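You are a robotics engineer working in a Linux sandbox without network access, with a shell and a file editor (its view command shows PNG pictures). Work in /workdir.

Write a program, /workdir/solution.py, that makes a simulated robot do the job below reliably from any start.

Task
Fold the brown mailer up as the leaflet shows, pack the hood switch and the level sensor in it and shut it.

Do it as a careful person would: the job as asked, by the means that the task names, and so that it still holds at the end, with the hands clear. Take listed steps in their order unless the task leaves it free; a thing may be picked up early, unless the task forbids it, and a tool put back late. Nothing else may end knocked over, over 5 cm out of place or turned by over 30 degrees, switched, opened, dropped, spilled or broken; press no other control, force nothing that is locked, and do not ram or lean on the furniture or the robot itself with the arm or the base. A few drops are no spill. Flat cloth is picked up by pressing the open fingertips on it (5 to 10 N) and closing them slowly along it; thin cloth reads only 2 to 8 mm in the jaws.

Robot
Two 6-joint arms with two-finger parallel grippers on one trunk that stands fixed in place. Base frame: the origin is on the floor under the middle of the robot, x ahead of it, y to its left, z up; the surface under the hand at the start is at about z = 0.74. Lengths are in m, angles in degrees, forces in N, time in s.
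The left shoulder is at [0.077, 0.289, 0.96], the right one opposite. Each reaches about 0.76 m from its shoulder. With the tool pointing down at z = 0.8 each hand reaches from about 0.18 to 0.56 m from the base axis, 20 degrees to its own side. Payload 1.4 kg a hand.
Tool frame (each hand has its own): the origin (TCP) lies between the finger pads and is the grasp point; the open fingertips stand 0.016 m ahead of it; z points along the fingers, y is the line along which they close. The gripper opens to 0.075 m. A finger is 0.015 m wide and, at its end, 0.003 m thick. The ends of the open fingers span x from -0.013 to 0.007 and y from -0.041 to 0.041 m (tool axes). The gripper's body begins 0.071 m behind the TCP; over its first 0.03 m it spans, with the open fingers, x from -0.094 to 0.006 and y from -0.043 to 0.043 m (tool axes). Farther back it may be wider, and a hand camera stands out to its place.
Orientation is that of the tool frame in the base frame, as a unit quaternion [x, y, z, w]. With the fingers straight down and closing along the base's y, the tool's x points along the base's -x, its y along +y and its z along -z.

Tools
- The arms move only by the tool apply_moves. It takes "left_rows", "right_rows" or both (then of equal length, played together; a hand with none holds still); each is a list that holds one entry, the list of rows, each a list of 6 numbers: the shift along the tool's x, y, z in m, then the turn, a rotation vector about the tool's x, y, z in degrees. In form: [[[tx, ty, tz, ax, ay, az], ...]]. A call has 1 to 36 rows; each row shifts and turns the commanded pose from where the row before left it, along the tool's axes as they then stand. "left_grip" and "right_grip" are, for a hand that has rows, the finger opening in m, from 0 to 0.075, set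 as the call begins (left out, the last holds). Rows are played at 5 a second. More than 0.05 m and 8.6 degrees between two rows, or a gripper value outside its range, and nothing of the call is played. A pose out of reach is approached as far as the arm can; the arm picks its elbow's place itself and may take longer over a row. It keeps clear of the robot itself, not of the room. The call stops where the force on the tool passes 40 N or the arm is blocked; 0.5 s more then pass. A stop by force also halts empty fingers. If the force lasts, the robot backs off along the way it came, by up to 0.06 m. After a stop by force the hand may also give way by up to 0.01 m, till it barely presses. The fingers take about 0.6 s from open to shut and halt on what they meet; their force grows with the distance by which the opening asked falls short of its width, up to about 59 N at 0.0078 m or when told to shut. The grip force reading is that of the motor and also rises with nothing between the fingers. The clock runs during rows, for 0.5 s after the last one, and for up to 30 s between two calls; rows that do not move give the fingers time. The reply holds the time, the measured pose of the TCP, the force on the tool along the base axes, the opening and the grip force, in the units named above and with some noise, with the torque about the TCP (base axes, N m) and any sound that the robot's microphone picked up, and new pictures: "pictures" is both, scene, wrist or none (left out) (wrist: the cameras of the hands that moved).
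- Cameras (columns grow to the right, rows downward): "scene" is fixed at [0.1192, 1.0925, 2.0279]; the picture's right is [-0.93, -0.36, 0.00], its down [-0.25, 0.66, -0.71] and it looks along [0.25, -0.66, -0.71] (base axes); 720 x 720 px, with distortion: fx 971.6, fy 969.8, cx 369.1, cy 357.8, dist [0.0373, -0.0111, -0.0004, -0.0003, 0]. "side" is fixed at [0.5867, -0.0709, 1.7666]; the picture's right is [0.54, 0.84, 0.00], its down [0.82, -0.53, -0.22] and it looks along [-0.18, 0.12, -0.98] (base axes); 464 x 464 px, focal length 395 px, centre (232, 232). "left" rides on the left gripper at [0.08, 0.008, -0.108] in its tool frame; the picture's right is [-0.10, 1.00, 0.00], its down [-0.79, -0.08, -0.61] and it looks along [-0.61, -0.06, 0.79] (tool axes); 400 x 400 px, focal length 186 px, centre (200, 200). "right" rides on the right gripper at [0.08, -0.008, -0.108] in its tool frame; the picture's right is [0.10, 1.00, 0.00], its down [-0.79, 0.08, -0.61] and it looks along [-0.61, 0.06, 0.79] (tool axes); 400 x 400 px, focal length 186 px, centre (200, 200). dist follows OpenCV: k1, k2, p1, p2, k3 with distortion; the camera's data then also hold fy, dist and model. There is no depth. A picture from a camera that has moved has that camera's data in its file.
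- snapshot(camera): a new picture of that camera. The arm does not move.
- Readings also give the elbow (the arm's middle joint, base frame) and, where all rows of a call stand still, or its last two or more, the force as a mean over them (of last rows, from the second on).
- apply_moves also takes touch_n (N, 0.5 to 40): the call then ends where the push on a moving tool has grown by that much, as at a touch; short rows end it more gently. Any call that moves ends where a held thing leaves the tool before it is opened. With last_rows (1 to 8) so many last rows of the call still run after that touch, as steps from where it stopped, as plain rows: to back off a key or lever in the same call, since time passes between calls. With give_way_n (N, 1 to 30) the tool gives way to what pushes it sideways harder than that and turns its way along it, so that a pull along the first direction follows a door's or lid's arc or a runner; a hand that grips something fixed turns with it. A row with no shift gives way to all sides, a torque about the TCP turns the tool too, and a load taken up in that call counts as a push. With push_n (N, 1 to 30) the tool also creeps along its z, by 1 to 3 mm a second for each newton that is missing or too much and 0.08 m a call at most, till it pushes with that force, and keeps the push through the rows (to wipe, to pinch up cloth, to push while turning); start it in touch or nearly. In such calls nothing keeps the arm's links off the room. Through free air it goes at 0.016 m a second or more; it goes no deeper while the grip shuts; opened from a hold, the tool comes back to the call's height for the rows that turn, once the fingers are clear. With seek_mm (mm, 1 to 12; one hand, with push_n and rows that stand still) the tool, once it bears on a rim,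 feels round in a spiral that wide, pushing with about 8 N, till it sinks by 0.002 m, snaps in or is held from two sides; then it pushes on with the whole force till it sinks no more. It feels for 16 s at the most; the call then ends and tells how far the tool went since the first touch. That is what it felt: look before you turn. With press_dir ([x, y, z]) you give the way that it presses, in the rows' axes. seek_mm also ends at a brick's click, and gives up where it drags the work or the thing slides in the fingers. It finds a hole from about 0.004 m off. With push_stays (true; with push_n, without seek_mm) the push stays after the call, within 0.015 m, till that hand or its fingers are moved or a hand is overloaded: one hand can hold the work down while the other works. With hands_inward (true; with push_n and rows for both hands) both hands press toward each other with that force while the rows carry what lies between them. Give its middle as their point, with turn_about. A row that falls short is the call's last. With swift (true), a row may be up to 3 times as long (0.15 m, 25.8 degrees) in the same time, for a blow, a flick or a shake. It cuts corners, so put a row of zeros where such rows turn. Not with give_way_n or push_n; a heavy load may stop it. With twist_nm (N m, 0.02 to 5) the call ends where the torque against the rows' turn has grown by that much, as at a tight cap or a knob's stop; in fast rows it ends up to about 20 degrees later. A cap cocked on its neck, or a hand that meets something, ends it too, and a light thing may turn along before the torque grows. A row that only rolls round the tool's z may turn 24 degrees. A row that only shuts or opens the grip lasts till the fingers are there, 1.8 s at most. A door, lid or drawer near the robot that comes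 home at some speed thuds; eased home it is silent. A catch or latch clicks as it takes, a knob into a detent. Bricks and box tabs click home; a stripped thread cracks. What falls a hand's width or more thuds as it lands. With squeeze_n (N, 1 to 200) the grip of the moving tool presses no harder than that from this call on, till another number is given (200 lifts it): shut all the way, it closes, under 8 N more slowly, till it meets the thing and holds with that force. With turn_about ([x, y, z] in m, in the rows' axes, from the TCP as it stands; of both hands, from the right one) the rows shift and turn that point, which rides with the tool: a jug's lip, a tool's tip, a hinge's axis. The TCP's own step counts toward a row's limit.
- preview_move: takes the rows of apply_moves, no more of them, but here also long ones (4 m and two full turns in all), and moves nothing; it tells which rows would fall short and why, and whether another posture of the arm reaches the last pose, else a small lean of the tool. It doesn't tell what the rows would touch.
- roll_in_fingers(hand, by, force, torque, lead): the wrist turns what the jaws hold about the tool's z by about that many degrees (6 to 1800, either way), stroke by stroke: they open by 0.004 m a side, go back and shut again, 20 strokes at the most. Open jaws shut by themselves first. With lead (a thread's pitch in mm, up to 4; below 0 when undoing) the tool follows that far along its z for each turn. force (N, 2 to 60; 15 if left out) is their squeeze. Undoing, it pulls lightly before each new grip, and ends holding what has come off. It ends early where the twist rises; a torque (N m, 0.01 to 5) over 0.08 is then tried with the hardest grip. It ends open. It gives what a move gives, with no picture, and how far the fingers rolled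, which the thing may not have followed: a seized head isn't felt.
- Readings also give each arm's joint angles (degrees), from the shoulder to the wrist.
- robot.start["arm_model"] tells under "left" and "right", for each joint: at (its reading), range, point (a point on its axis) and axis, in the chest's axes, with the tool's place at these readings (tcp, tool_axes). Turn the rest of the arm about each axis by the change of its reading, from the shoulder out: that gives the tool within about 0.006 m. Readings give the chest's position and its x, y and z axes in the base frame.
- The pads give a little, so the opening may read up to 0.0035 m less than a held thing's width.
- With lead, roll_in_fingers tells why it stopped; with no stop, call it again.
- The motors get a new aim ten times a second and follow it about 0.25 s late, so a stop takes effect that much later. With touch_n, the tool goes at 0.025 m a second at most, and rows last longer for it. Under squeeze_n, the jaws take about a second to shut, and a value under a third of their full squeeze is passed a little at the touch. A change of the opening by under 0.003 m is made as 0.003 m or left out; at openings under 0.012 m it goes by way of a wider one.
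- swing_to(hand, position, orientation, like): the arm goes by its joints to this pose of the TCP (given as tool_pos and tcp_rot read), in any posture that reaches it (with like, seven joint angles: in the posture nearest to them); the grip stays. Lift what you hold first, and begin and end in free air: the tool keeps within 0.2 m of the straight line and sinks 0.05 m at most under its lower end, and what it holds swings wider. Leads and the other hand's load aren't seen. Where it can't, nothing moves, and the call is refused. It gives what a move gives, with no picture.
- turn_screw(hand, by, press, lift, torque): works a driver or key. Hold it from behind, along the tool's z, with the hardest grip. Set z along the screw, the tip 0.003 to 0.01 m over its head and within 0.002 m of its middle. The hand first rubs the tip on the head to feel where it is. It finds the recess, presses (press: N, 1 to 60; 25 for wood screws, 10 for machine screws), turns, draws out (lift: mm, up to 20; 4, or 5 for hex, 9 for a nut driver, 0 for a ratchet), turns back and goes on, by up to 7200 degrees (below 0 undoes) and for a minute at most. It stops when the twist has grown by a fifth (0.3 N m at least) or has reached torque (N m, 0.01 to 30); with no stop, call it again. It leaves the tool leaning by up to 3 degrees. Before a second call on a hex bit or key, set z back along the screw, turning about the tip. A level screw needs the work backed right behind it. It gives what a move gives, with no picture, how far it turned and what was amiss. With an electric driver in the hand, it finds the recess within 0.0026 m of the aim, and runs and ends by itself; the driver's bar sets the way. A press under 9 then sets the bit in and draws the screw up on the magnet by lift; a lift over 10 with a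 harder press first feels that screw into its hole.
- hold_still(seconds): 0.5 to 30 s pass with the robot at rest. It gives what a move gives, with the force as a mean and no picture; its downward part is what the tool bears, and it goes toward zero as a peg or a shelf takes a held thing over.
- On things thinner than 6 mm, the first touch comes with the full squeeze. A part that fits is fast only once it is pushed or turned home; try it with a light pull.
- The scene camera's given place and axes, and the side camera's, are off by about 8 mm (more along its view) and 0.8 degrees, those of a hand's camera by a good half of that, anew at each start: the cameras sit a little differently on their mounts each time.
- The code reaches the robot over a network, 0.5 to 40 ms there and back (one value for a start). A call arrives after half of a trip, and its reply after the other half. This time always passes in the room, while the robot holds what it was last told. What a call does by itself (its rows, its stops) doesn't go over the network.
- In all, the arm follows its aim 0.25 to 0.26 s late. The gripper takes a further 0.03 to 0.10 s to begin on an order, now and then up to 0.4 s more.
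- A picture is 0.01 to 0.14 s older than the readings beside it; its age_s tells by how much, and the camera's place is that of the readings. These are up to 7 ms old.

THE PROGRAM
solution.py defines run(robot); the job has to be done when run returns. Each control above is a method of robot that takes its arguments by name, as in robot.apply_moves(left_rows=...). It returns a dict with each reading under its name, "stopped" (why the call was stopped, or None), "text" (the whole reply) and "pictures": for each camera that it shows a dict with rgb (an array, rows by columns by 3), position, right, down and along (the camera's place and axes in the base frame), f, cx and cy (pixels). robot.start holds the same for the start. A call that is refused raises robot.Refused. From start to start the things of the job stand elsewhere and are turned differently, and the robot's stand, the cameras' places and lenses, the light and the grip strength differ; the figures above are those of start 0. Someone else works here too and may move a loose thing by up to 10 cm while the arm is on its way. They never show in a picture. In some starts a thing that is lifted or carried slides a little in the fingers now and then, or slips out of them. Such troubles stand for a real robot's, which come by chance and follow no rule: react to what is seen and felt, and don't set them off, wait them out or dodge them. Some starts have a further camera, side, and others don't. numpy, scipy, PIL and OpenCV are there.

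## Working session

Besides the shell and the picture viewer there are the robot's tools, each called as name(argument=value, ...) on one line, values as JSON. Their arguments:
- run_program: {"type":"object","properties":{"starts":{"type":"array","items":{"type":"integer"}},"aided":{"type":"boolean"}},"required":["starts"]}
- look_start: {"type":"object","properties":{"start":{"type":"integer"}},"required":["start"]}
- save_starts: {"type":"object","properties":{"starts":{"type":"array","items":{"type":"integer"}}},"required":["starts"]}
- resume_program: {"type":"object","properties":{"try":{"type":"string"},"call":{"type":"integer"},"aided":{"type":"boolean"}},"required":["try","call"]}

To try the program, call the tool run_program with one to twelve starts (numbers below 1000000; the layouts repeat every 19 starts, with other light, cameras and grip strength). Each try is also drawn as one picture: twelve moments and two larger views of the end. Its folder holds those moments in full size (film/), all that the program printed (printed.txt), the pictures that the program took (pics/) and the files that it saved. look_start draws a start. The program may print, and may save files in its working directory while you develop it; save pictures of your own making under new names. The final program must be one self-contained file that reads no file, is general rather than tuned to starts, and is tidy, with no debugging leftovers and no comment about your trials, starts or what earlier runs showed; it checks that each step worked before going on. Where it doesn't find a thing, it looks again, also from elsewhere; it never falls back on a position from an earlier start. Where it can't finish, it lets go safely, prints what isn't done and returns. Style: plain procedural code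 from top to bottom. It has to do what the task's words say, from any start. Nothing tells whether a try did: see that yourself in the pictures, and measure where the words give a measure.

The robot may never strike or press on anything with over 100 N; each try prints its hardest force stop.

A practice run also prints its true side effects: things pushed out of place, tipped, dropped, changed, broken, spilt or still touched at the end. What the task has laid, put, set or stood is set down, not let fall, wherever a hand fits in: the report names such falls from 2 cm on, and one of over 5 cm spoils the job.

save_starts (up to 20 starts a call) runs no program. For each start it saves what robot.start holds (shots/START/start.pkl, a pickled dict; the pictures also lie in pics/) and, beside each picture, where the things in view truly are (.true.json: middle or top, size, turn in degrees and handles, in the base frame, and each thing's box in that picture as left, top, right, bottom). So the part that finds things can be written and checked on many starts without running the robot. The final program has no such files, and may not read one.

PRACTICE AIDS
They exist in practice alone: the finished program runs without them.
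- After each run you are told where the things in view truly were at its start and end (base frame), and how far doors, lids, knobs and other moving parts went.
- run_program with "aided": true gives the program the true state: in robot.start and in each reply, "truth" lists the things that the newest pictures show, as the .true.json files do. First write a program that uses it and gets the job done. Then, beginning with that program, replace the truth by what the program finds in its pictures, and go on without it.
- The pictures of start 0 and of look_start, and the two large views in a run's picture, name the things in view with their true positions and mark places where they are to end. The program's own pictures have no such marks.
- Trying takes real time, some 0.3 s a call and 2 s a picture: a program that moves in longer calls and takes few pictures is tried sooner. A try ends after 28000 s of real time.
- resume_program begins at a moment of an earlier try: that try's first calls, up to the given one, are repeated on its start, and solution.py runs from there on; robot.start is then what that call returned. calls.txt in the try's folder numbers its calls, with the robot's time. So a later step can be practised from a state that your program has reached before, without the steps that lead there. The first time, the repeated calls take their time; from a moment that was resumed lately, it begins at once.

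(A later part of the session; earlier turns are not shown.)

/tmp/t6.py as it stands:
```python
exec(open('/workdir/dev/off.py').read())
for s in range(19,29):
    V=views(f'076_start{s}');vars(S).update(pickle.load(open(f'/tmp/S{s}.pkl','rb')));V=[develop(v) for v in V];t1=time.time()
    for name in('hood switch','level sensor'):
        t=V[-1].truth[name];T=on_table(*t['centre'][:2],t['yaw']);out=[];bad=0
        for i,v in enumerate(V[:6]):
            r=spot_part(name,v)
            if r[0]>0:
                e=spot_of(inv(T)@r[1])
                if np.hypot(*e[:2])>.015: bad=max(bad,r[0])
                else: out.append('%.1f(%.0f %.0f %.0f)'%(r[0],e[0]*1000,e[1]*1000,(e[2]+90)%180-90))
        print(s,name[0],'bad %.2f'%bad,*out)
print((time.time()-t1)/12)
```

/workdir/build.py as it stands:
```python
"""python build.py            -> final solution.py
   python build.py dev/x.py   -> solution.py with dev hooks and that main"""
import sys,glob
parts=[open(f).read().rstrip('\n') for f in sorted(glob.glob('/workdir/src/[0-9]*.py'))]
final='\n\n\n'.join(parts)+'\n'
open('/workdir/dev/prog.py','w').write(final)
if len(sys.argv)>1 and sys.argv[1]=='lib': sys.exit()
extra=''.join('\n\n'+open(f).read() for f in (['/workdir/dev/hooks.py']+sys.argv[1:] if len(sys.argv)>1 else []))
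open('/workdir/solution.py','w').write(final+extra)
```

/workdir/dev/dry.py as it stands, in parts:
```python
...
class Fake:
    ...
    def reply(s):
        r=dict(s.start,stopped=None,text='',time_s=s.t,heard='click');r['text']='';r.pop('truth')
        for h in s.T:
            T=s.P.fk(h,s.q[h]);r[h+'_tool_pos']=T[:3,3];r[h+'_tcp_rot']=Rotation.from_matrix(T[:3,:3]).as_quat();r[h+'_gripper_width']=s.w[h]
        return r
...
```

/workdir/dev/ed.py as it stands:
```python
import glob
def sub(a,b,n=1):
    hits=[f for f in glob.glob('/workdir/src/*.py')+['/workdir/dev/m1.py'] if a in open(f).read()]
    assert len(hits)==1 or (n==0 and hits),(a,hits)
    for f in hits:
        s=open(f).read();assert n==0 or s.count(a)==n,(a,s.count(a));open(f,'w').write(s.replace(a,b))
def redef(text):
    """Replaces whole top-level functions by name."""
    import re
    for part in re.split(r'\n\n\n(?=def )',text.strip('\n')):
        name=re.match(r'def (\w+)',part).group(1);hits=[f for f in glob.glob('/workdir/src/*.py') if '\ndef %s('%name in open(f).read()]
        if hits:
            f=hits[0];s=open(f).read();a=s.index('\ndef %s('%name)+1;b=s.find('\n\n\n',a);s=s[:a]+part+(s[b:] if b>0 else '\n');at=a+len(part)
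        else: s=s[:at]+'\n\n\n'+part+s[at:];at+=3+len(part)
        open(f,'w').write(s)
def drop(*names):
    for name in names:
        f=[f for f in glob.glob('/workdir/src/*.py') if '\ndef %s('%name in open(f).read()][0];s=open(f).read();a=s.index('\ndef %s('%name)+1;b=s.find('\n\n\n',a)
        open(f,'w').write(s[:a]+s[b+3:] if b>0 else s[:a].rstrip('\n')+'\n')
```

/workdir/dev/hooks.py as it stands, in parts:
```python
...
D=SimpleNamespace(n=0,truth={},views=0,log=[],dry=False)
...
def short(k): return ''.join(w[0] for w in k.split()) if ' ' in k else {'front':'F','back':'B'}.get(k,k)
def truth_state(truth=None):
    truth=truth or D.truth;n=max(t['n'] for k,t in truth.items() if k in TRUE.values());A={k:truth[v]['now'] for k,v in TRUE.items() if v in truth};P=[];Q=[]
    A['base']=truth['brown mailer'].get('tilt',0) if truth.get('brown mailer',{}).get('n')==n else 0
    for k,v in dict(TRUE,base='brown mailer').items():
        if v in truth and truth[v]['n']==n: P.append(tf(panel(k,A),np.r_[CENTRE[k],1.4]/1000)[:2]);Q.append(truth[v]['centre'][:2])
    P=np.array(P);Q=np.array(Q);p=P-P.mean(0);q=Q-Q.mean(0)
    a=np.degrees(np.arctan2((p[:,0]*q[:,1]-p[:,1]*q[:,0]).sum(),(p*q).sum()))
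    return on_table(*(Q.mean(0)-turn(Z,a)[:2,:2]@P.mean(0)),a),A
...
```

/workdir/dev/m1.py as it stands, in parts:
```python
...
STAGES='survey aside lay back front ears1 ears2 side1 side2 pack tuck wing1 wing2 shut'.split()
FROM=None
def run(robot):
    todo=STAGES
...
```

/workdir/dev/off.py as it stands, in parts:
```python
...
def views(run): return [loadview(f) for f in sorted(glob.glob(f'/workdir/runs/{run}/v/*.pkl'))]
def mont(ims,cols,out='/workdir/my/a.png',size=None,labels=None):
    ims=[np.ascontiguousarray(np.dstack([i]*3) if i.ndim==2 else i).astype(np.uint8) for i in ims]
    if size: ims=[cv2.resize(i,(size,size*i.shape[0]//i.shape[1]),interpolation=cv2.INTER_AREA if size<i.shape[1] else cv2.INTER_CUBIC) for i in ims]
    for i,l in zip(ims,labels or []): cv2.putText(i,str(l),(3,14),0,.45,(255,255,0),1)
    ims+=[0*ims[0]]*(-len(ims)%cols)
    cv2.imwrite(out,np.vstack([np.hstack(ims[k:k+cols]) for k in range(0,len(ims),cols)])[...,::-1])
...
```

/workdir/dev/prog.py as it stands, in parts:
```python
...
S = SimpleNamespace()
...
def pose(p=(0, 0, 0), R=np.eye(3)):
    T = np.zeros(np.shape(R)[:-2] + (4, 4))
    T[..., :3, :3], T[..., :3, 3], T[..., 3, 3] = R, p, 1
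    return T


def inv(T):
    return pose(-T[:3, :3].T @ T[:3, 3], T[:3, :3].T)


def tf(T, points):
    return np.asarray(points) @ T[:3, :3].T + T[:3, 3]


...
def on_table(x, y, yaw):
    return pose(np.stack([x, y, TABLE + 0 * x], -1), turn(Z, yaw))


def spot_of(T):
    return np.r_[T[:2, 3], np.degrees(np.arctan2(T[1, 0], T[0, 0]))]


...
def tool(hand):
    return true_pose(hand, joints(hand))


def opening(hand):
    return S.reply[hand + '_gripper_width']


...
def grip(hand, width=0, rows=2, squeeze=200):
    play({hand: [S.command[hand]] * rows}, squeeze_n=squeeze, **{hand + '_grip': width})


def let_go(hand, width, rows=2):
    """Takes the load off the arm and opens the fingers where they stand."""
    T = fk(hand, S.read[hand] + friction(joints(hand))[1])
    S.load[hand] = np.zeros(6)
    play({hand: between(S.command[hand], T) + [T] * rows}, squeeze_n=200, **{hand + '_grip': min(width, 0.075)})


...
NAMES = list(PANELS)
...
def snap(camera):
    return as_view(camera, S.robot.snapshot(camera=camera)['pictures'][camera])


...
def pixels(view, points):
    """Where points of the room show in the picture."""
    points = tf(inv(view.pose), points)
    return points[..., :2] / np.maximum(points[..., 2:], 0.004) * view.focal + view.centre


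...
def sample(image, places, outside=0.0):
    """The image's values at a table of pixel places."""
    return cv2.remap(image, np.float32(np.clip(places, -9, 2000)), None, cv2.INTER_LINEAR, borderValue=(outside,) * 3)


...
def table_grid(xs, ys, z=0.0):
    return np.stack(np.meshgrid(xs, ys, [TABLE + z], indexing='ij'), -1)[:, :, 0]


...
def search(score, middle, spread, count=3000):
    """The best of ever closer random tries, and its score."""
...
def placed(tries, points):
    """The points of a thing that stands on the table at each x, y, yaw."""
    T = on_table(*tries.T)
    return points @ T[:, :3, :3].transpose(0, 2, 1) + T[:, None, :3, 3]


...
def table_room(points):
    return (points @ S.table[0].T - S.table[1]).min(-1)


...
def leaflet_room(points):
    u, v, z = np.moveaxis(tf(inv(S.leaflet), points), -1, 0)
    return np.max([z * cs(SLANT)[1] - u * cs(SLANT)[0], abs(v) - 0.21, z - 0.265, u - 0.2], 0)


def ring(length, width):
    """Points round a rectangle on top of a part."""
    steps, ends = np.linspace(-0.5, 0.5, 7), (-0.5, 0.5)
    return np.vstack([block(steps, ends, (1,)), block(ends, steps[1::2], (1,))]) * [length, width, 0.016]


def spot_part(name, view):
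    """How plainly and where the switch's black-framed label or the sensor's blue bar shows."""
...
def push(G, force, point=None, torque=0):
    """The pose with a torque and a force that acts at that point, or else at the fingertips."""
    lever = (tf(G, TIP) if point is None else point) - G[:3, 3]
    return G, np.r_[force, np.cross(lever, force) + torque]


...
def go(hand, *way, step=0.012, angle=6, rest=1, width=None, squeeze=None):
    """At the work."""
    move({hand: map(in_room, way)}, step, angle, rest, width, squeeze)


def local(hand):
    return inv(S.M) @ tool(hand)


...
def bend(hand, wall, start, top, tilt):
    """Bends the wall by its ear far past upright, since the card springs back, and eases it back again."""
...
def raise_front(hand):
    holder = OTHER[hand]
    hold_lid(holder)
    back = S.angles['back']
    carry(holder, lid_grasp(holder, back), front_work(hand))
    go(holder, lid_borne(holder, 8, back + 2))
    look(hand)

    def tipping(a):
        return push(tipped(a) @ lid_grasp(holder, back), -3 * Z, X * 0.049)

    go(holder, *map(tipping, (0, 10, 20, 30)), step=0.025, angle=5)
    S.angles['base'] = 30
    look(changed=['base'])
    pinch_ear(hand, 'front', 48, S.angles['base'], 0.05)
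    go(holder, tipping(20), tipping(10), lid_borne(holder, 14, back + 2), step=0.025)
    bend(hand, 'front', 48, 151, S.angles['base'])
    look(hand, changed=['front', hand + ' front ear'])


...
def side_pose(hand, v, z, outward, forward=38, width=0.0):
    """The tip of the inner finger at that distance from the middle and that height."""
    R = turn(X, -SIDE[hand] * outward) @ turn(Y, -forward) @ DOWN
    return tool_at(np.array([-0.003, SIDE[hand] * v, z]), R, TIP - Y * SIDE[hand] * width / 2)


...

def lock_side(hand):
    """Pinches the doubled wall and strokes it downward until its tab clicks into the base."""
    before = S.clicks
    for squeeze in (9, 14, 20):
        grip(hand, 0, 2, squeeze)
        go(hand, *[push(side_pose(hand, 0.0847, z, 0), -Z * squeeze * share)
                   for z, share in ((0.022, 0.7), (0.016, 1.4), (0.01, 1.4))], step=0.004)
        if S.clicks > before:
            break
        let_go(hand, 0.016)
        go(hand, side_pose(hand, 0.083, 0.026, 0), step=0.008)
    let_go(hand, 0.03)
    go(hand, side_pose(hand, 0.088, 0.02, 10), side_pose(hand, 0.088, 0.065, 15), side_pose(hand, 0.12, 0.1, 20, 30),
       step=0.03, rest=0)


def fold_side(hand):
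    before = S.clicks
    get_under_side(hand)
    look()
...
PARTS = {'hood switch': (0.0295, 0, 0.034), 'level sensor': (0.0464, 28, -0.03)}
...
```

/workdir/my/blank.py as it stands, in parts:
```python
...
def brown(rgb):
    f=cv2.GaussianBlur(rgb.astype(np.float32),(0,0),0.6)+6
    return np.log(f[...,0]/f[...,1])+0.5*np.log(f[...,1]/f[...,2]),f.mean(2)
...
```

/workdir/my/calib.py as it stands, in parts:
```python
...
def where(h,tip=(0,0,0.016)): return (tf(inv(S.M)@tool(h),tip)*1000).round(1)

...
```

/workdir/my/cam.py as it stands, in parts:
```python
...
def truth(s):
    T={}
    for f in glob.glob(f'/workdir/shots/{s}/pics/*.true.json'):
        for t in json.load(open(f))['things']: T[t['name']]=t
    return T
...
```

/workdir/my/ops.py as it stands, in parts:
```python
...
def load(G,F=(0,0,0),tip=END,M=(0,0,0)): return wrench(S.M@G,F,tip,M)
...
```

```bash
cd /workdir && sed -n 175,190p runs/077_start19/calls.txt | cut -c1-200; cat > /tmp/c.py <<'EOF'
exec(open('/workdir/dev/off.py').read())
ims=[];L=[]
for s in(13,17):
    vars(S).update(pickle.load(open(f'runs/077_start{s}/st/aside.pkl','rb'))[0]);V=views(f'077_start{s}');print(spot_of(S.part['hood switch']))
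    for v in V[6:10]:
        r=spot_part('hood switch',v);ims.append(v.rgb);L.append('%.2f %s'%(r[0],spot_of(r[1]).round(2)))
mont(ims,4,size=280,labels=L)
EOF
python /tmp/c.py; ls runs/077_start19/film
```

```text
175 315.1 s apply_moves
176 316.9 s apply_moves
177 319.6 s apply_moves
178 321.0 s apply_moves
179 322.1 s apply_moves
180 323.2 s apply_moves
181 324.4 s apply_moves
182 325.3 s apply_moves
183 327.4 s apply_moves
184 329.0 s apply_moves
185 330.3 s apply_moves
186 331.8 s apply_moves
187 334.6 s apply_moves
188 335.3 s apply_moves
[  0.39    0.357 -57.237]
[ 0.386 -0.226 87.298]
00_0s.png
01_20s.png
02_37s.png
03_64s.png
04_83s.png
05_102s.png
06_125s.png
07_155s.png
08_189s.png
09_239s.png
10_294s.png
11_335s.png
```

View /workdir/my/a.png

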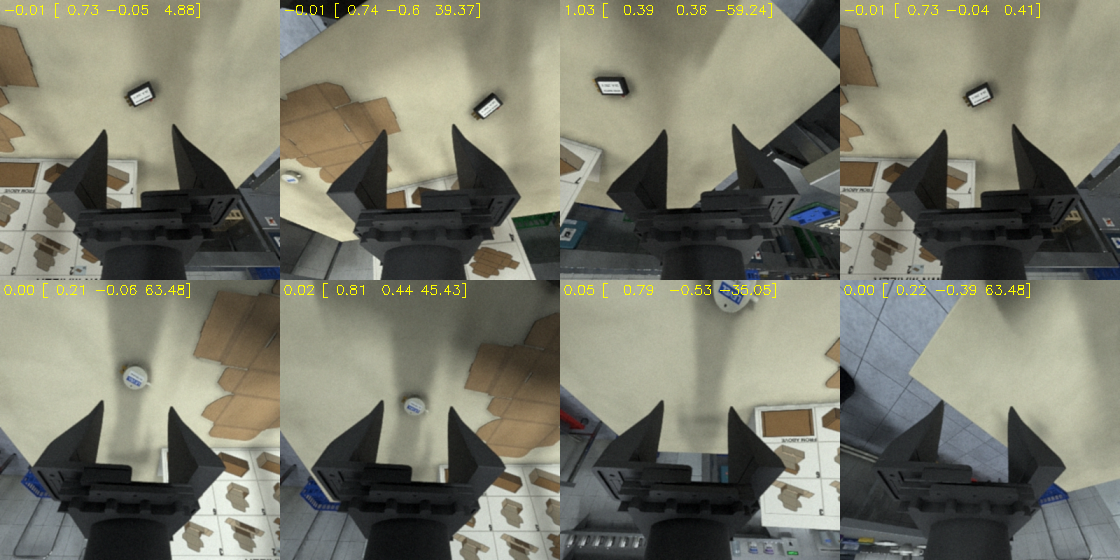

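```bash
cd /workdir && PYTHONPATH=dev python - <<'EOF'
from ed import *
redef('''
def spot_part(name, view):
    """How plainly and where the switch's black-framed label or the sensor's blue bar shows."""
    dark = name == 'hood switch'
    layer = view.light if dark else 2.5 * np.minimum(view.hue, S.brown[view.camera] - 0.4)
    if not dark:
        layer = np.where(view.light > np.median(view.light) - 0.6, layer, layer.max())

    def contrast(tries):
        def level(length, width, caution=0):
            values = sample(layer, pixels(view, placed(tries, ring(length, width))))
            return values.mean(1) + caution * values.std(1)

        if dark:
            return np.minimum(level(0.029, 0.013, -1), level(0.08, 0.065) + 0.1) - level(0.044, 0.027, 0.6)
        return level(0.034, 0.018) - level(0.021, 0.006)

    grid = table_grid(np.arange(0.12, 0.8, 0.003), np.arange(-0.7, 0.7, 0.003), 0.016)
    places = pixels(view, grid)
    usable = (sample(view.clear, places) > 0.9) & (table_room(grid) > 0.008) & (leaflet_room(grid) > 0)
    seen = sample(layer, places)
    mark = np.float32(np.clip(np.median(np.r_[seen[usable], 0]) - seen - (0.5 if dark else 0.1), 0, 1) * usable)
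    mark = cv2.GaussianBlur(mark, (0, 0), 5 if dark else 2) - cv2.GaussianBlur(mark, (0, 0), 12)
    mark *= cv2.erode(np.uint8(usable), np.ones((9, 9))) / np.linalg.norm(grid - view.pose[:3, 3], axis=-1)
    finds = []
    for _ in range(4):
        p = grid.reshape(-1, 3)[mark.argmax()]
        finds.append(search(contrast, np.r_[p[:2], 0], (0.025, 0.025, 100), 1500))
        mark[np.linalg.norm(grid - p, axis=-1) < 0.05] = -1
    best, plain = max(finds, key=lambda find: find[1])
    return plain, on_table(*best)
''')
EOF
python /tmp/t6.py | cut -c1-60 | paste - - ; cat > /tmp/c.py <<'EOF'
exec(open('/workdir/dev/off.py').read())
for s in(13,17):
    vars(S).update(pickle.load(open(f'runs/077_start{s}/st/aside.pkl','rb'))[0]);V=views(f'077_start{s}')
    for name in PARTS: print(s,name,*['%.1f%s'%(r[0],'' if np.linalg.norm(r[1][:2,3]-V[-1].truth[name]['centre'][:2])<.016 else 'X') for r in[spot_part(name,v) for v in V]])
im=cv2.imread('runs/077_start19/film/11_335s.png');print(im.shape)
im=cv2.imread('runs/077_start19/film.png');print(im.shape)
EOF
python /tmp/c.py
```

```text
19 h bad 0.02 0.4(-5 -6 3) 0.3(-8 -1 2) 0.9(-5 -5 1) 1.0(-6 	19 l bad 0.20 0.6(-0 8 26) 0.7(-4 8 25) 0.6(3 6 1) 0.5(4 7 -
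20 h bad 0.02 0.3(-3 -5 6) 0.4(-2 -3 -3) 0.7(-4 -3 -1) 0.6(-	20 l bad 0.21 0.5(7 7 -2) 0.7(4 6 4) 0.7(6 6 -2)
21 h bad 0.10 0.5(-1 -3 -0) 0.2(-1 -4 -3) 0.6(-4 -4 -2) 0.3(	21 l bad 0.22 0.7(7 8 -3) 0.8(5 9 -1) 0.8(5 9 -0)
22 h bad 0.28 0.6(-8 -3 2) 0.6(-8 -5 0)	22 l bad 0.22 0.6(4 11 4) 1.2(3 10 0) 1.5(2 9 0)
23 h bad 0.06 0.9(-8 -4 -1) 0.9(-9 -4 1)	23 l bad 0.29 0.4(-1 8 9) 0.8(1 8 2)
24 h bad 0.15 0.5(-1 -8 1) 0.5(0 -6 -2) 0.7(-3 -6 1) 0.0(1 -	24 l bad 0.26 1.0(7 8 -4) 1.3(6 8 -1) 1.2(6 8 0)
25 h bad 0.12 0.7(-2 -4 -2) 1.0(-4 -4 -0) 0.9(-4 -5 -0)	25 l bad 0.17 0.4(3 6 3) 0.7(5 8 6) 0.5(5 7 2) 0.5(2 7 -3)
26 h bad 0.13 0.7(-2 -5 -1) 0.7(-3 -5 1)	26 l bad 0.19 0.7(9 9 -2) 0.8(4 8 -1) 0.7(5 7 2) 1.0(5 8 -2)
27 h bad 0.18 1.0(-5 -3 -0) 0.1(-5 -4 -2)	27 l bad 0.16 0.8(5 6 -0) 0.5(5 5 2) 1.2(5 6 1)
28 h bad 0.00 0.2(-7 -4 0) 0.3(-8 -5 2) 0.3(-6 -5 1) 0.3(-6 	28 l bad 0.19 0.6(3 8 1) 0.8(4 7 3) 0.6(3 8 0)
0.06524904568990071	Traceback (most recent call last):
  File "/tmp/c.py", line 4, in <module>
    for name in PARTS: print(s,name,*['%.1f%s'%(r[0],'' if np.linalg.norm(r[1][:2,3]-V[-1].truth[name]['centre'][:2])<.016 else 'X') for r in[spot_part(name,v) for v in V]])
                                                                                                                                              ~~~~~~~~~^^^^^^^^
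  File "/workdir/dev/prog.py", line 775, in spot_part
    layer = view.light if dark else 2.5 * np.minimum(view.hue, S.brown[view.camera] - 0.4)
            ^^^^^^^^^^
AttributeError: 'types.SimpleNamespace' object has no attribute 'light'
```

View /workdir/runs/077_start19/film/11_335s.png

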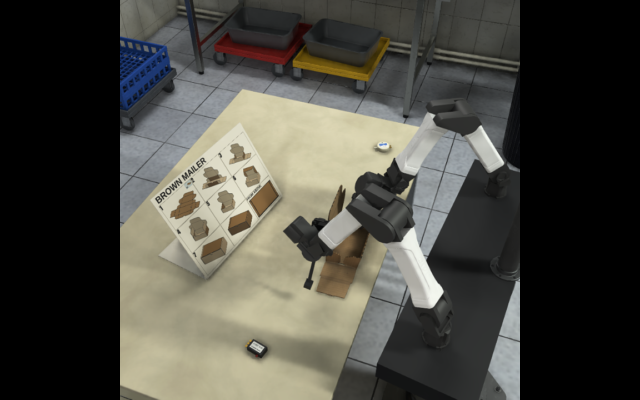

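```bash
cd /workdir && python - <<'EOF'
s=open('dev/m1.py').read()
s=s.replace("FROM=None\n",'''FROM=None;TRACE=()
import sys
_play=play
def play(plan,**options):
    f=sys._getframe(1);names=[]
    while f: names.append(f.f_code.co_name);f=f.f_back
    try: _play(plan,**options)
    finally:
        if set(names)&set(TRACE) and not D.dry:
            h=list(plan)[0];snap(h);M,A=truth_state();G=inv(M)@tool(h);w=opening(h)
            print('  #%d'%D.n,h[0],*[str((tf(G,[.004,s*w/2,.016])*1000).round().astype(int).tolist()).replace(',','') for s in(-1,1)][:2 if w>.012 else 1],'w%.1f'%(w*1000),'F',*np.round(S.reply[h+'_contact_force']@M[:3,:3]).astype(int),S.reply.get('heard') or '',
              *['%s=%.0f'%(short(k),A[k]) for k in NAMES if k in A and abs(A[k]-D.last.get(k,0))>1.5]);D.last.update({k:A[k] for k in A if abs(A[k]-D.last.get(k,0))>1.5})
''')
open('dev/m1.py','w').write(s)
EOF
cat > b.sh <<'EOF'
#!/bin/bash
# b.sh [run/stage] [trace names] [last stage]
cd /workdir
{ echo "TRACE='$2'.split()"; [ -n "$1" ] && echo "FROM='${1%/*}/st/${1##*/}'"; [ -n "$3" ] && echo "STAGES=STAGES[:STAGES.index('$3')+1]"; echo "$4"; } > /tmp/cfg.py
python build.py dev/m1.py /tmp/cfg.py && python -c "
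import pickle,sys,solution
if '$1': print('resume call',pickle.load(open('runs/${1%/*}/st/${1##*/}.pkl','rb'))[1])"
EOF
chmod +x b.sh; ./b.sh 077_start19/side1 "roll_side lock_side" side1
```

```text
resume call 168
```

resume_program(try="077_start19", call=168, aided=true)

```text
start 19: the program ran to its end; ended at 329 s after 26 calls; force stops 1, the hardest at 61 N; side effects: returns box is still touched; returns box lid is still touched; returns box left dust is still touched; returns box right inner is still touched; picture: runs/078_start19/film.png
truly, at the start (base frame, m): brown mailer middle [0.441, -0.029, 0.741], turned -88.0 degrees; hood switch middle [0.491, 0.303, 0.748], turned -63.0 degrees; brown mailer inside top [0.445, -0.029, 0.743], turned -88.0 degrees; level sensor middle [0.547, -0.329, 0.748], turned -83.0 degrees; brown mailer left front ear middle [0.363, 0.074, 0.741], turned to -0.0 degrees (shut 90.0, open 0.0); brown mailer front wall middle [0.365, -0.032, 0.741], turned to 0.0 degrees (shut 90.0, open 0.0); brown mailer left wall top middle [0.437, 0.117, 0.741], turned to -0.0 degrees (shut 90.0, open 0.0); brown mailer left outer wall middle [0.438, 0.087, 0.741], turned to -0.0 degrees (shut 90.0, open 0.0); brown mailer left inner wall middle [0.436, 0.147, 0.741], turned to -0.0 degrees (shut 90.0, open 0.0); brown mailer left back ear middle [0.513, 0.079, 0.741], turned to 0.0 degrees (shut 90.0, open 0.0); brown mailer right front ear middle [0.37, -0.138, 0.741], turned to -0.0 degrees (shut 90.0, open 0.0); brown mailer back wall middle [0.518, -0.027, 0.741], turned to -0.0 degrees (shut 90.0, open 0.0); brown mailer right inner wall middle [0.447, -0.206, 0.741], turned to -0.0 degrees (shut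 90.0, open 0.0); brown mailer right outer wall middle [0.445, -0.145, 0.741], turned to -0.0 degrees (shut 90.0, open 0.0); brown mailer left lid wing middle [0.59, 0.072, 0.741], turned to 0.0 degrees (shut 90.0, open 0.0); brown mailer right wall top middle [0.446, -0.176, 0.741], turned to -0.0 degrees (shut 90.0, open 0.0)
truly, at the end (base frame, m): brown mailer middle [0.423, 0.028, 0.741], turned -80.0 degrees; hood switch middle [0.488, 0.481, 0.748], turned -5.0 degrees; brown mailer inside top [0.427, 0.029, 0.743], turned -80.0 degrees; level sensor middle [0.515, -0.481, 0.748], turned -143.0 degrees; brown mailer right front ear middle [0.406, -0.061, 0.771], turned to 89.8 degrees (shut 90.0, open 0.0); brown mailer right outer wall middle [0.438, -0.059, 0.769], turned to 90.0 degrees (shut 90.0, open 0.0); brown mailer right inner wall middle [0.437, -0.052, 0.772], turned to 112.3 degrees (shut 90.0, open 0.0); brown mailer left lid wing middle [0.454, 0.132, 0.844], turned to -1.2 degrees (shut 90.0, open 0.0); brown mailer right wall top middle [0.438, -0.055, 0.798], turned to 66.6 degrees (shut 90.0, open 0.0); brown mailer right back ear middle [0.465, -0.051, 0.767], turned to 89.5 degrees (shut 90.0, open 0.0); brown mailer left back ear middle [0.437, 0.114, 0.767], turned to 97.5 degrees (shut 90.0, open 0.0); brown mailer lid middle [0.47, 0.036, 0.844], turned to 0.3 degrees (shut 90.0, open 0.0); brown mailer front wall middle [0.371, 0.019, 0.768], turned to 80.0 degrees (shut 90.0, open 0.0); brown mailer left front ear middle [0.377, 0.107, 0.771], turned to 87.4 degrees (shut 90.0, open 0.0); brown mailer back wall middle [0.471, 0.037, 0.769], turned to 90.9 degrees (shut 90.0, open 0.0); brown mailer left outer wall middle [0.404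, 0.143, 0.742], turned to 0.9 degrees (shut 90.0, open 0.0)
truly, parts that move: brown mailer left front ear turns from 90 (shut) to 0 (open) degrees: -0 at the start, -29.6 to 153.3 on the way, 87.4 at the end; brown mailer front wall turns from 90 (shut) to 0 (open) degrees: 0 at the start, 0 to 85.4 on the way, 80 at the end; brown mailer left wall top turns from 90 (shut) to 0 (open) degrees: -0 at the start, -0 to 0.1 on the way, -0 at the end; brown mailer left outer wall turns from 90 (shut) to 0 (open) degrees: -0 at the start, -0 to 4.1 on the way, 0.9 at the end; brown mailer left inner wall turns from 90 (shut) to 0 (open) degrees: -0 at the start, -0 to -0 on the way, -0 at the end; brown mailer left back ear turns from 90 (shut) to 0 (open) degrees: 0 at the start, -27.1 to 172 on the way, 97.5 at the end; brown mailer right front ear turns from 90 (shut) to 0 (open) degrees: -0 at the start, -28.6 to 161.4 on the way, 89.8 at the end; brown mailer back wall turns from 90 (shut) to 0 (open) degrees: -0 at the start, -0 to 147.2 on the way, 90.9 at the end
#174 313s  0.62 [424 28 10] e[-2 0 -0.1] F=79/78 B=91/90 lfe=87/88 lbe=98/98 rfe=92/91 rbe=98/97 ro=8/6 rt=4/5 ri=4/4
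  #176 r [-7 -148 66] w0.0 F 7 -3 -4  base=2 B=92 ro=44 rt=7 ri=6
  #178 r [-7 -129 64] [-8 -84 90] w51.6 F -1 -2 -6  rw=-2 ro=91
  #180 r [-6 -107 39] [-5 -55 39] w51.7 F 0 2 6  base=0 rt=64 ri=66
  #182 r [-6 -91 26] [-6 -53 26] w37.8 F -7 -6 6  rt=72 ri=69
  #184 r [-6 -90 21] [-6 -62 21] w27.9 F 0 2 6  rfe=94 rt=74 ri=80
  #186 r [-5 -90 20] [-5 -72 20] w18.2 F 7 5 -4  rbe=95 ri=94
  #188 r [-6 -90 21] w10.5 F 8 5 -5  rfe=90 rbe=90 rt=66 ri=112
  #190 r [-7 -90 21] w8.7 F 8 4 1 
  #192 r [-8 -88 18] w8.8 F -5 -3 26 
#193 STOP stopped in row 2 (right hand): the force on the tool passed its limit at 61 N (the readings are from after the
  #194 r [-15 -95 4] [-15 -80 4] w15.7 F -2 0 4 
TROUBLE side1 stopped in row 2 (right hand): the force on the tool passed its limit at 61 N (the readings are from after the stop); the commanded pose is now the measured one
```

```bash
cd /workdir && cut -c1-150 runs/065_start13/printed.txt | head -14; grep -B7 -A3 SOUND runs/066_start13/printed.txt | cut -c1-150; echo; cut -c1-130 runs/061_start13/printed.txt | head -14; sed -n 221,233p my/steps.py | cut -c1-200
```

```text
#183 M[408, -20, 741],-94.0,t0 F=83 B=91 lfe=90 rfe=-35? lbe=90 rbe=-11 lo=90 lt=72 li=108 ro=1 rt=1? lid=1 lw=-28
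open [-5.9 79.5  4.5] [-5.8 95.3  4.6] w15.8 f0.2 F[ 2.4 -2.4 -4.1] M[0.16 0.   0.02] 0 F=83 B=91 lo=90 lt=73 li=106
up [-0.9 75.9 27. ] [-0.9 91.7 27. ] w15.8 f0.0 F[ 0.8  1.  -4.4] M[-0.13 -0.04 -0.15] 0 F=83 B=91 lo=90 lt=73 li=106
shut [-1.  80.9 27.3] [-1.1 90.3 27.4] w9.4 f6.8 F[ 2.   0.4 -0.3] M[-0.12 -0.06 -0.08] 0 F=83 B=91 lo=90 lt=73 li=107
6 [-1.7 80.2 25.2] [-1.7 89.6 25.2] w9.4 f7.8 F[-0.6  0.1 13.3] M[ 0.07  0.07 -0.06] 0 F=83 B=91 lo=90 lt=75 li=105
SOUND 192 heard click
12 [-3.6 80.3 14.1] [-3.6 89.7 14.1] w9.4 f8.4 F[ 1.1 -1.3 14.2] M[ 0.05  0.   -0.01] 0 F=88 B=91 lo=90 lt=82 li=99
SLIP 235 stopped in row 4 (right hand): the
0.028 [  3.2 -90.9  25.6] [  3.5 -62.8  25.8] w28.1 f0.9 0 F=89 B=91? rfe=91 rbe=92 ro=90 rt=99 ri=50 lid=1
SLIP 238 stopped in row 4 (right hand): the
0.019 [  0.2 -91.2  25.1] [  0.3 -72.5  25.5] w18.7 f0.7 0 F=89 B=91? rfe=89 rbe=89 ro=89 rt=77 ri=89 lid=2
SLIP 241 stopped in row 3 (right hand): the
0.0105 [ -5.5 -90.2  23.3] [ -5.6 -79.4  23.3] w10.8 f2.6 0 F=89 B=91? rfe=89 rbe=90 ro=90 rt=70 ri=107 lid=2
shut [ -5.6 -89.8  23.4] [ -5.6 -80.8  23.4] w9.0 f18.6 0 F=89 B=91? rfe=90 rbe=90 ro=90 rt=70 ri=110 lid=2
SOUND 246 heard click
slid [ -7.2 -90.7  17.2] [ -7.2 -81.7  17.1] w9.0 f19.5 0 F=89 B=91? rfe=90 rbe=90 ro=90 rt=81 ri=100 lid=2
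#253 M[399, 18, 741],-86.0,t0 F=89? B=91? lfe=89? rfe=89 lbe=90? rbe=89 lo=90 lt=81 li=98 ro=90 rt=81 ri=98 lid=-1 lw=-11 rw=-1

#372 M[396, 6, 741],-90.0,t0 F=88 B=88 lfe=90 rfe=89 lbe=90? rbe=89? lo=90 lt=64 li=115 ro=90 rt=81 ri=98 lid=-1 lw=-28 rw=-1?
lid held w2.2 f53.8 0 F=88 B=89 lo=90 lt=64 li=115 lid=-1
#377 M[396, 6, 741],-91.0,t0 F=88 B=89 lfe=90 rfe=89? lbe=90? rbe=89? lo=90 lt=64 li=115 ro=90 rt=82 ri=98 lid=-2 lw=-28 rw=-1
open [-7.1 51.6 51.3] [-7.5 93.7 51.8] w42.1 f0.2 4 F=88 B=90 lo=86 lt=43 li=78 lid=1
SLIP 381 stopped in row 4 (left hand): the 
over [-3.7 84.1 62.3] [-3.9 92.9 55. ] w11.5 f8.1 4 F=88 B=90 lo=85 lt=32 li=107
8 [-8.  79.1 58. ] [-8.  87.9 50.5] w11.5 f9.2 0 F=88 B=88 lo=90 lt=27 li=109 lid=-2
16 [-9.2 80.7 54.8] [-9.3 89.3 47.6] w11.2 f45.8 0 F=88 B=88 lo=90 lt=31 li=129 lid=-2
24 [-10.5  84.2  52.7] [-10.9  94.3  44.6] w13.0 f13.9 0 F=88 B=88 lo=86 lt=32 li=109 lid=-2
up [-7.4 82.2 59.2] [-7.6 91.7 51.5] w12.2 f8.7 2 F=88 B=89 lo=86 lt=23 li=117 lid=-2
in [-4.8 51.  30. ] [-4.8 93.5 30.4] w42.5 f0.8 1 F=88 B=89 lo=86 lt=40 li=99 lid=-2
0.028 [-16.5  68.1  10.9] [-16.3  95.5  11.4] w27.4 f0.2 0 F=88 B=88 lo=90 lt=49 li=117 lid=-3
0.02 [-13.4  72.3   6.1] [-13.1  91.7   6.4] w19.4 f0.3 0 F=88 B=88 lo=90 lt=50 li=121 lid=-3
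0.016 [-12.   75.4   5.1] [-11.9  91.2   5.3] w15.8 f0.8 0 F=88 B=88 lo=90 lt=51 li=123 lid=-3
def flatten_top(h):
    s=SIDE[h]
    def F(p,out,w,f=(0,0)): G,tip=side_pose(h,*p,out,38-out*.3,w);return load(G,np.array([0,s*f[0],f[1]]),tip)
    def rep(t): snap(h);note(t,tips(h),state(h))
    go(**{h:[F((.05,.015),0,.042),F((.05,.055),0,.042)],h+'_grip':.042},step=.012);rep('open')
    go(**{h:[F((.068,.068),25,.028)],h+'_grip':.028},step=.012)
    go(**{h:[F((.081,.066),40,.012,(-2,0))],h+'_grip':.012},step=.012);rep('over')
    for f in(8,16,24): go(**{h:F((.081,.059),40,.012,(-3,-f))},rest=5);rep(f)
    wait(4)
    go(**{h:[F((.081,.059),40,.012,(-2,0)),F((.081,.066),40,.012,(-1,0))]});rep('up')
    go(**{h:[F((.05,.06),0,.042)],h+'_grip':.042},step=.012)
    go(**{h:[F((.05,.03),0,.042)]},step=.012);rep('in')
    seat(h,((.028,.024),(.02,.016),(.016,.012),(.013,.008),(.0095,.004)))
```

```bash
cd /workdir && PYTHONPATH=dev python - <<'EOF'
from ed import *
redef('''
def lock_side(hand):
    """Pinches the doubled wall lightly and strokes it downward until its tab clicks into the base."""
    before = S.clicks
    for squeeze in (7, 7.9, 12):
        if S.clicks > before:
            break
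        go(hand, side_pose(hand, 0.0835, 0.027, 0), step=0.008, width=0.015, squeeze=200)
        grip(hand, 0, 4, squeeze)
        G = local(hand)
        for force in (9, 13, 17, 21):
            go(hand, push(side_pose(hand, 0.0847, 0.018, 0), -Z * force), step=0.004, rest=2)
            if S.clicks > before or G[2, 3] - local(hand)[2, 3] > 0.01:
                break
        go(hand, local(hand))
    let_go(hand, 0.03)
    go(hand, side_pose(hand, 0.088, 0.02, 10), side_pose(hand, 0.088, 0.065, 15), side_pose(hand, 0.12, 0.1, 20, 30),
       step=0.03, rest=0)
''')
sub("bend(hand, 'front', 48, 151,","bend(hand, 'front', 48, 154,")
sub("'w%.1f'%(w*1000),","'w%.1f/%.0f'%(w*1000,S.reply[h+'_gripper_force']),")
EOF
./b.sh 077_start19/side1 "lock_side shut_lid"
```

```text
resume call 168
```

resume_program(try="077_start19", call=168, aided=true)

```text
start 19: the program ran to its end; ended at 365 s after 60 calls; force stops 0; side effects: returns box lid is still touched; returns box left dust is still touched; picture: runs/079_start19/film.png
truly, at the start (base frame, m): brown mailer middle [0.441, -0.029, 0.741], turned -88.0 degrees; hood switch middle [0.491, 0.303, 0.748], turned -63.0 degrees; brown mailer inside top [0.445, -0.029, 0.743], turned -88.0 degrees; level sensor middle [0.547, -0.329, 0.748], turned -83.0 degrees; brown mailer left front ear middle [0.363, 0.074, 0.741], turned to -0.0 degrees (shut 90.0, open 0.0); brown mailer front wall middle [0.365, -0.032, 0.741], turned to 0.0 degrees (shut 90.0, open 0.0); brown mailer left wall top middle [0.437, 0.117, 0.741], turned to -0.0 degrees (shut 90.0, open 0.0); brown mailer left outer wall middle [0.438, 0.087, 0.741], turned to -0.0 degrees (shut 90.0, open 0.0); brown mailer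 left inner wall middle [0.436, 0.147, 0.741], turned to -0.0 degrees (shut 90.0, open 0.0); brown mailer left back ear middle [0.513, 0.079, 0.741], turned to 0.0 degrees (shut 90.0, open 0.0); brown mailer right front ear middle [0.37, -0.138, 0.741], turned to -0.0 degrees (shut 90.0, open 0.0); brown mailer back wall middle [0.518, -0.027, 0.741], turned to -0.0 degrees (shut 90.0, open 0.0); brown mailer right inner wall middle [0.447, -0.206, 0.741], turned to -0.0 degrees (shut 90.0, open 0.0); brown mailer right outer wall middle [0.445, -0.145, 0.741], turned to -0.0 degrees (shut 90.0, open 0.0); brown mailer left lid wing middle [0.59, 0.072, 0.741], turned to 0.0 degrees (shut 90.0, open 0.0); brown mailer right wall top middle [0.446, -0.176, 0.741], turned to -0.0 degrees (shut 90.0, open 0.0)
truly, at the end (base frame, m): brown mailer middle [0.424, 0.028, 0.742], turned -80.0 degrees; hood switch middle [0.488, 0.481, 0.748], turned -5.0 degrees; brown mailer inside top [0.428, 0.029, 0.743], turned -80.0 degrees; level sensor middle [0.515, -0.481, 0.748], turned -143.0 degrees; brown mailer left lid wing middle [0.455, 0.131, 0.844], turned to -1.0 degrees (shut 90.0, open 0.0); brown mailer left back ear middle [0.438, 0.114, 0.767], turned to 97.5 degrees (shut 90.0, open 0.0); brown mailer lid middle [0.47, 0.036, 0.844], turned to -0.0 degrees (shut 90.0, open 0.0); brown mailer left front ear middle [0.378, 0.107, 0.771], turned to 87.4 degrees (shut 90.0, open 0.0); brown mailer back wall middle [0.472, 0.036, 0.769], turned to 91.3 degrees (shut 90.0, open 0.0); brown mailer left outer wall middle [0.405, 0.143, 0.742], turned to 0.7 degrees (shut 90.0, open 0.0); brown mailer left wall top middle [0.4, 0.173, 0.742], turned to -0.0 degrees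 (shut 90.0, open 0.0); brown mailer tuck flap middle [0.469, 0.036, 0.915], turned to -0.0 degrees (shut 90.0, open 0.0); brown mailer right lid wing middle [0.487, -0.06, 0.844], turned to -1.1 degrees (shut 90.0, open 0.0); brown mailer left inner wall middle [0.395, 0.202, 0.743], turned to -0.0 degrees (shut 90.0, open 0.0); brown mailer right wall top middle [0.445, -0.092, 0.788], turned to 39.3 degrees (shut 90.0, open 0.0); brown mailer right inner wall middle [0.44, -0.067, 0.801], turned to 68.7 degrees (shut 90.0, open 0.0)
truly, parts that move: brown mailer left front ear turns from 90 (shut) to 0 (open) degrees: -0 at the start, -0 to 87.5 on the way, 87.4 at the end; brown mailer front wall turns from 90 (shut) to 0 (open) degrees: 0 at the start, 0 to 80.4 on the way, 80.4 at the end; brown mailer left wall top turns from 90 (shut) to 0 (open) degrees: -0 at the start, -0 to -0 on the way, -0 at the end; brown mailer left outer wall turns from 90 (shut) to 0 (open) degrees: -0 at the start, -0 to 0.7 on the way, 0.7 at the end; brown mailer left inner wall turns from 90 (shut) to 0 (open) degrees: -0 at the start, -0 to -0 on the way, -0 at the end; brown mailer left back ear turns from 90 (shut) to 0 (open) degrees: 0 at the start, 0 to 97.5 on the way, 97.5 at the end; brown mailer right front ear turns from 90 (shut) to 0 (open) degrees: -0 at the start, -0 to 94.2 on the way, 86.8 at the end; brown mailer back wall turns from 90 (shut) to 0 (open) degrees: -0 at the start, -0 to 92.2 on the way, 91.3 at the end
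#174 313s  0.60 [425 28 10] e[-1 1 -0.1] F=79/78 B=91/91 lfe=87/88 lbe=98/98 rfe=92/91 rbe=98/97 ro=8/6 rt=4/5 ri=4/5
  #183 r [-6 -90 24] [-6 -75 24] w15.0/2 F 1 -2 -7  rfe=89 rbe=90 rw=-1 ro=89 rt=66 ri=105
  #185 r [-6 -90 24] w9.1/9 F 2 -2 -1  ri=112
  #187 r [-7 -89 20] w9.1/10 F -4 1 16 
  #189 r [-7 -90 16] w9.2/10 F -7 -2 18  rt=69
  #191 r [-10 -91 12] w9.4/11 F 0 1 18  ri=111
  #193 r [-5 -90 16] w9.1/10 F -2 0 4  F=80
  #195 r [-7 -91 22] [-7 -76 22] w15.3/1 F 2 -1 -8  rt=63 ri=108
  #197 r [-7 -90 22] w8.8/12 F 3 -1 -7  ri=115
  #199 r [-9 -89 18] w9.0/11 F -3 0 16  rt=65
  #201 r [-9 -90 18] w9.0/12 F -9 -3 19 
  #203 r [-10 -90 13] w8.5/35 F -9 -5 22 
  #205 r [-13 -91 12] w8.5/35 F 5 4 16 
  #207 r [-7 -90 17] w8.5/35 F 1 2 -1 
  #209 r [-7 -90 20] [-7 -76 20] w14.7/1 F 0 0 -8  rt=63 ri=110
  #211 r [-7 -90 20] w8.8/14 F 2 -1 -2  ri=116
  #213 r [-8 -89 18] w8.8/15 F -2 -2 17 
  #215 r [-9 -90 16] w8.8/15 F -3 1 19  rt=65
  #217 r [-13 -91 13] w8.8/15 F -3 1 23 
  #219 r [-12 -91 11] w9.0/16 F -7 -2 24  rt=66 ri=114
  #221 r [-6 -90 18] w8.8/15 F -11 -5 5 
  #223 r [-5 -101 18] [-5 -71 18] w30.0/0 F 0 1 0  rt=61 ri=104
  #225 r [10 -139 99] [10 -111 109] w29.9/0 F 0 0 -4  rfe=87 ro=52 rt=39 ri=69
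#228 365s  0.55 [424 28 10] e[-0 1 -0.2] ro=52/89
TROUBLE side1 side
```

```bash
cd /workdir && tail -12 runs/062_start13/printed.txt | cut -c1-110; head -8 runs/064_start13/printed.txt | cut -c1-110; tail -6 runs/047_start13/printed.txt | cut -c1-130;  grep -i "rest\|top" runs/050_start13/printed.txt | head -8 | cut -c1-100
```

```text
err 1.4 1 F=16? B=95 lfe=-21 rfe=-11 lbe=-2 rbe=-11 lo=1 ro=1 lid=-4 lw=-28?
err 0.4 1 F=16? B=95 lfe=-23 rfe=-18 lbe=-2 rbe=-11 lo=1 ro=1 lid=-4 lw=-28?
held 147.5 F[ 2.7 -1.   8.3] M[-0.67 -0.66 -0.18] 0 F=16? B=94 lfe=-24 rfe=-23 lbe=-2 rbe=-11 lo=1 ro=1 lid=-4
back 83.6 [ 2. -2.  0.  1. -0. -0.] 0 F=16? B=93 lfe=-7 rfe=-8 lbe=-2 rbe=-11 lo=1 ro=1 lid=-4 lw=-28?
#112 M[380, -59, 742],-97.0,t0 F=83 B=93 lfe=-7 rfe=-8 lbe=-2? rbe=-11 lo=1? ro=1 rt=1 lid=-3 lw=-28? rw=1
85 [ 0. -1.  1.] 0 F=85 B=93 lfe=-7 rfe=-8 lbe=-2? rbe=-11 lo=1 ro=1 lid=-3 lw=-28?
104 [-0. -5.  4.] 0 F=106 B=93 lfe=-7 rfe=-8 lbe=-2 rbe=-11 lo=1 ro=1 lid=-3 lw=-28?
122 [-1. -7.  6.] 0 F=127 B=93 lfe=-7 rfe=-8 lbe=-2 rbe=-11 lo=1 ro=1 lid=-3 lw=-28?
140 [ 2. -7.  5.] 0 F=142 B=93 lfe=-11 rfe=-11 lbe=-2 rbe=-11 lo=1 ro=1 lid=-3 lw=-28
158 [ 8. -7. -2.] 0 F=148 B=93 lfe=-22 rfe=-22 lbe=-2 rbe=-11 lo=1 ro=1 lid=-3 lw=-28
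held 0 F=162 B=93 lfe=-75 rfe=-75 lbe=-2 rbe=-11 lo=1 ro=1 lid=-3 lw=-28?
#122 M[380, -59, 742],-97.0,t0 F=94 B=92 lfe=-36 rfe=-36 lbe=-2? rbe=-11 lo=1 ro=1 rt=1 lid=-3 lw=-28? rw=1
#148 M[408, -14, 742],-93.0,t0 F=94? B=90 lfe=5 rfe=-36? lbe=96 rbe=-11 lt=1 li=1 ro=1 rt=1 lid=-1 lw=-28 rw=-
40 [-11.  -0.  -6.] 0 F=94? B=90 lfe=48 lbe=96 lt=1 li=1 lid=-1
102 [-1.  2. -2.] 0 F=91 B=90 lfe=106 lbe=96 lt=1 li=1 lid=-1
165 [5. 0. 0.] 0 F=85 B=90 lfe=171 lbe=98 lt=1 li=1 lid=-1
held 0 F=83 B=90 lfe=172 lbe=97 lt=1 li=1 lid=-1
#156 M[407, -14, 742],-93.0,t0 F=83? B=90 lfe=96 rfe=-36? lbe=96 rbe=-11 lt=1 li=1 ro=1 rt=1 lid=-1 lw=-28 rw=
lifted 8 F=83? B=78 lfe=96 lbe=96 lt=1 li=1 lid=-1
under [ -3.8 182.9   2.7] [ -3.8 182.9   2.7] 9 F=83? B=78 lfe=96 lbe=96 lo=2 lt=2 li=2 lid=-1
#107 M[413, -8, 741],-81.0,t0 F=77? B=69? lfe=-9 rfe=-1 lbe=-2 rbe=-12 lo=1 li=1 ro=1 ri=-1 lw=-28
1 {'back wall': 69.3, 'left front ear': -9.2, 'front wall': 76.6, 'left lid wing': -27.9}
5 {'back wall': 69.3, 'left front ear': -9.2, 'front wall': 76.6, 'left lid wing': -27.9}
10 {'back wall': 69.3, 'left front ear': -9.2, 'front wall': 76.6, 'left lid wing': -27.9}
20 {'back wall': 69.3, 'left front ear': -9.2, 'front wall': 76.6, 'left lid wing': -27.9}
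30 {'back wall': 69.3, 'left front ear': -9.2, 'front wall': 76.6, 'left lid wing': -27.9}
top 90 F[4.8 0.5 4.8] M[-0.32  0.28  0.02] 2 F=77 B=89 lfe=94 rfe=94 lbe=-4 rbe=-11 lo=2 li=1 ro=0? 
top 90 F[7.8 1.6 3.3] M[-0.34  0.31  0.03] 1 F=76 B=90 lfe=94 rfe=94 lbe=-4 rbe=-11 lo=1 li=1 ro=0? 
top 110 F[5.4 2.4 4.3] M[-0.41  0.42  0.  ] 0 F=76 B=108 lfe=94 rfe=94 lbe=-8 rbe=-11 lo=1 li=1 ro=0
    m=(top-65)*.005;go(**{h:[load(T(a),-Z*7*f,tf(inv(T(a)),hinge),-Y*m*f) for a,f in zip(np.linspace
```

```bash
cd /workdir && grep -o "^top [0-9]*\|^rest\| B=[0-9]*\| M\[[^]]*\]" runs/048_start13/printed.txt | tr '\n' ' '; echo; grep -o "^top [0-9]*\|^#[0-9]*\| B=[0-9]*" runs/050_start13/printed.txt | head -24| tr '\n' ' '; echo; cut -c1-120 runs/055_start13/printed.txt | head -20
```

```text
 M[369, -20, 741]  B=69 
#180  B=59  B=59  B=78 top 90  B=89 #191  B=69 top 90  B=90 #201  B=69 top 110  B=108 #211  B=76 
#290 M[369, -1, 741],-90.0,t0 F=78 B=85 lfe=90 rfe=103 lbe=90? rbe=22 lo=90 lt=68 li=112 ro=1 lid=3 lw=-28 rw=1
open [ 3.5 78.5 20.8] [ 3.5 90.7 20.9] w12.2 f3.0 [] 0 F=78 B=85 lfe=90 rfe=103 lbe=90? rbe=22 lo=90 lt=65 li=110 ro=1 l
back [ 2.1 75.6 20.2] [ 2.3 87.5 20.1] w11.9 f1.9 [] 0 F=78 B=92 lfe=90 rfe=103 lbe=90? rbe=22 lo=90 lt=65 li=110 ro=1 l
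loose [ 1.1 77.2 20.3] [ 1.2 85.8 20.3] w8.6 f25.3 [] 0 F=78 B=92 lfe=90 rfe=103 lbe=90? rbe=22 lo=90 lt=65 li=115 ro=1 
down [-1.6 78.9 17.7] [-1.5 87.5 17.8] w8.6 f26.2 [] 0 F=79 B=92 lfe=90 rfe=103 lbe=90? rbe=22 lo=90 lt=65 li=115 ro=1 l
lid free [-1.7 78.9 17.8] [-1.6 87.5 17.9] w8.6 f25.7 [] 0 F=79 B=89 lfe=90 rfe=103? lbe=90? rbe=22 lo=90 lt=65 li=115 r
front [ 7.4 95.7 17.3] [  6.8 104.7  17.7] w9.0 f27.5 [] 0 F=82 B=89 lfe=90 rfe=103 lbe=90? rbe=22 lo=90 lt=66 li=114 ro
front [10.6 99.1 17.4] [  9.8 108.   17.7] w9.0 f28.6 [] 0 F=89 B=89 lfe=90 rfe=103 lbe=90? rbe=22 lo=90 lt=67 li=113 ro
open [ 8.  95.  15.9] [  7.2 110.1  16.6] w15.1 f7.9 [] 2 F=91 B=79 lfe=90 rfe=103 lbe=90? rbe=22 lo=90 lt=61 li=116 ro=
loose [ 14.3 105.3  31.1] [ 13.5 115.   31.8] w9.7 f21.8 [] 6 F=92 B=79 lfe=90 rfe=103 lbe=90? rbe=22 lo=90 lt=60 li=120
STOPPED 314 None ["left hand out of reach, approached as far as the arm can: row 5 (row 5: the arm would meet the robot'
Traceback (most recent call last):
  File "solution.py", line 18, in run
    go(left=load(G,-Z*14),rest=3);rep('down')
    ~~^^^^^^^^^^^^^^^^^^^^^^^^^^^
  File "/workdir/my/core.py", line 134, in go
```

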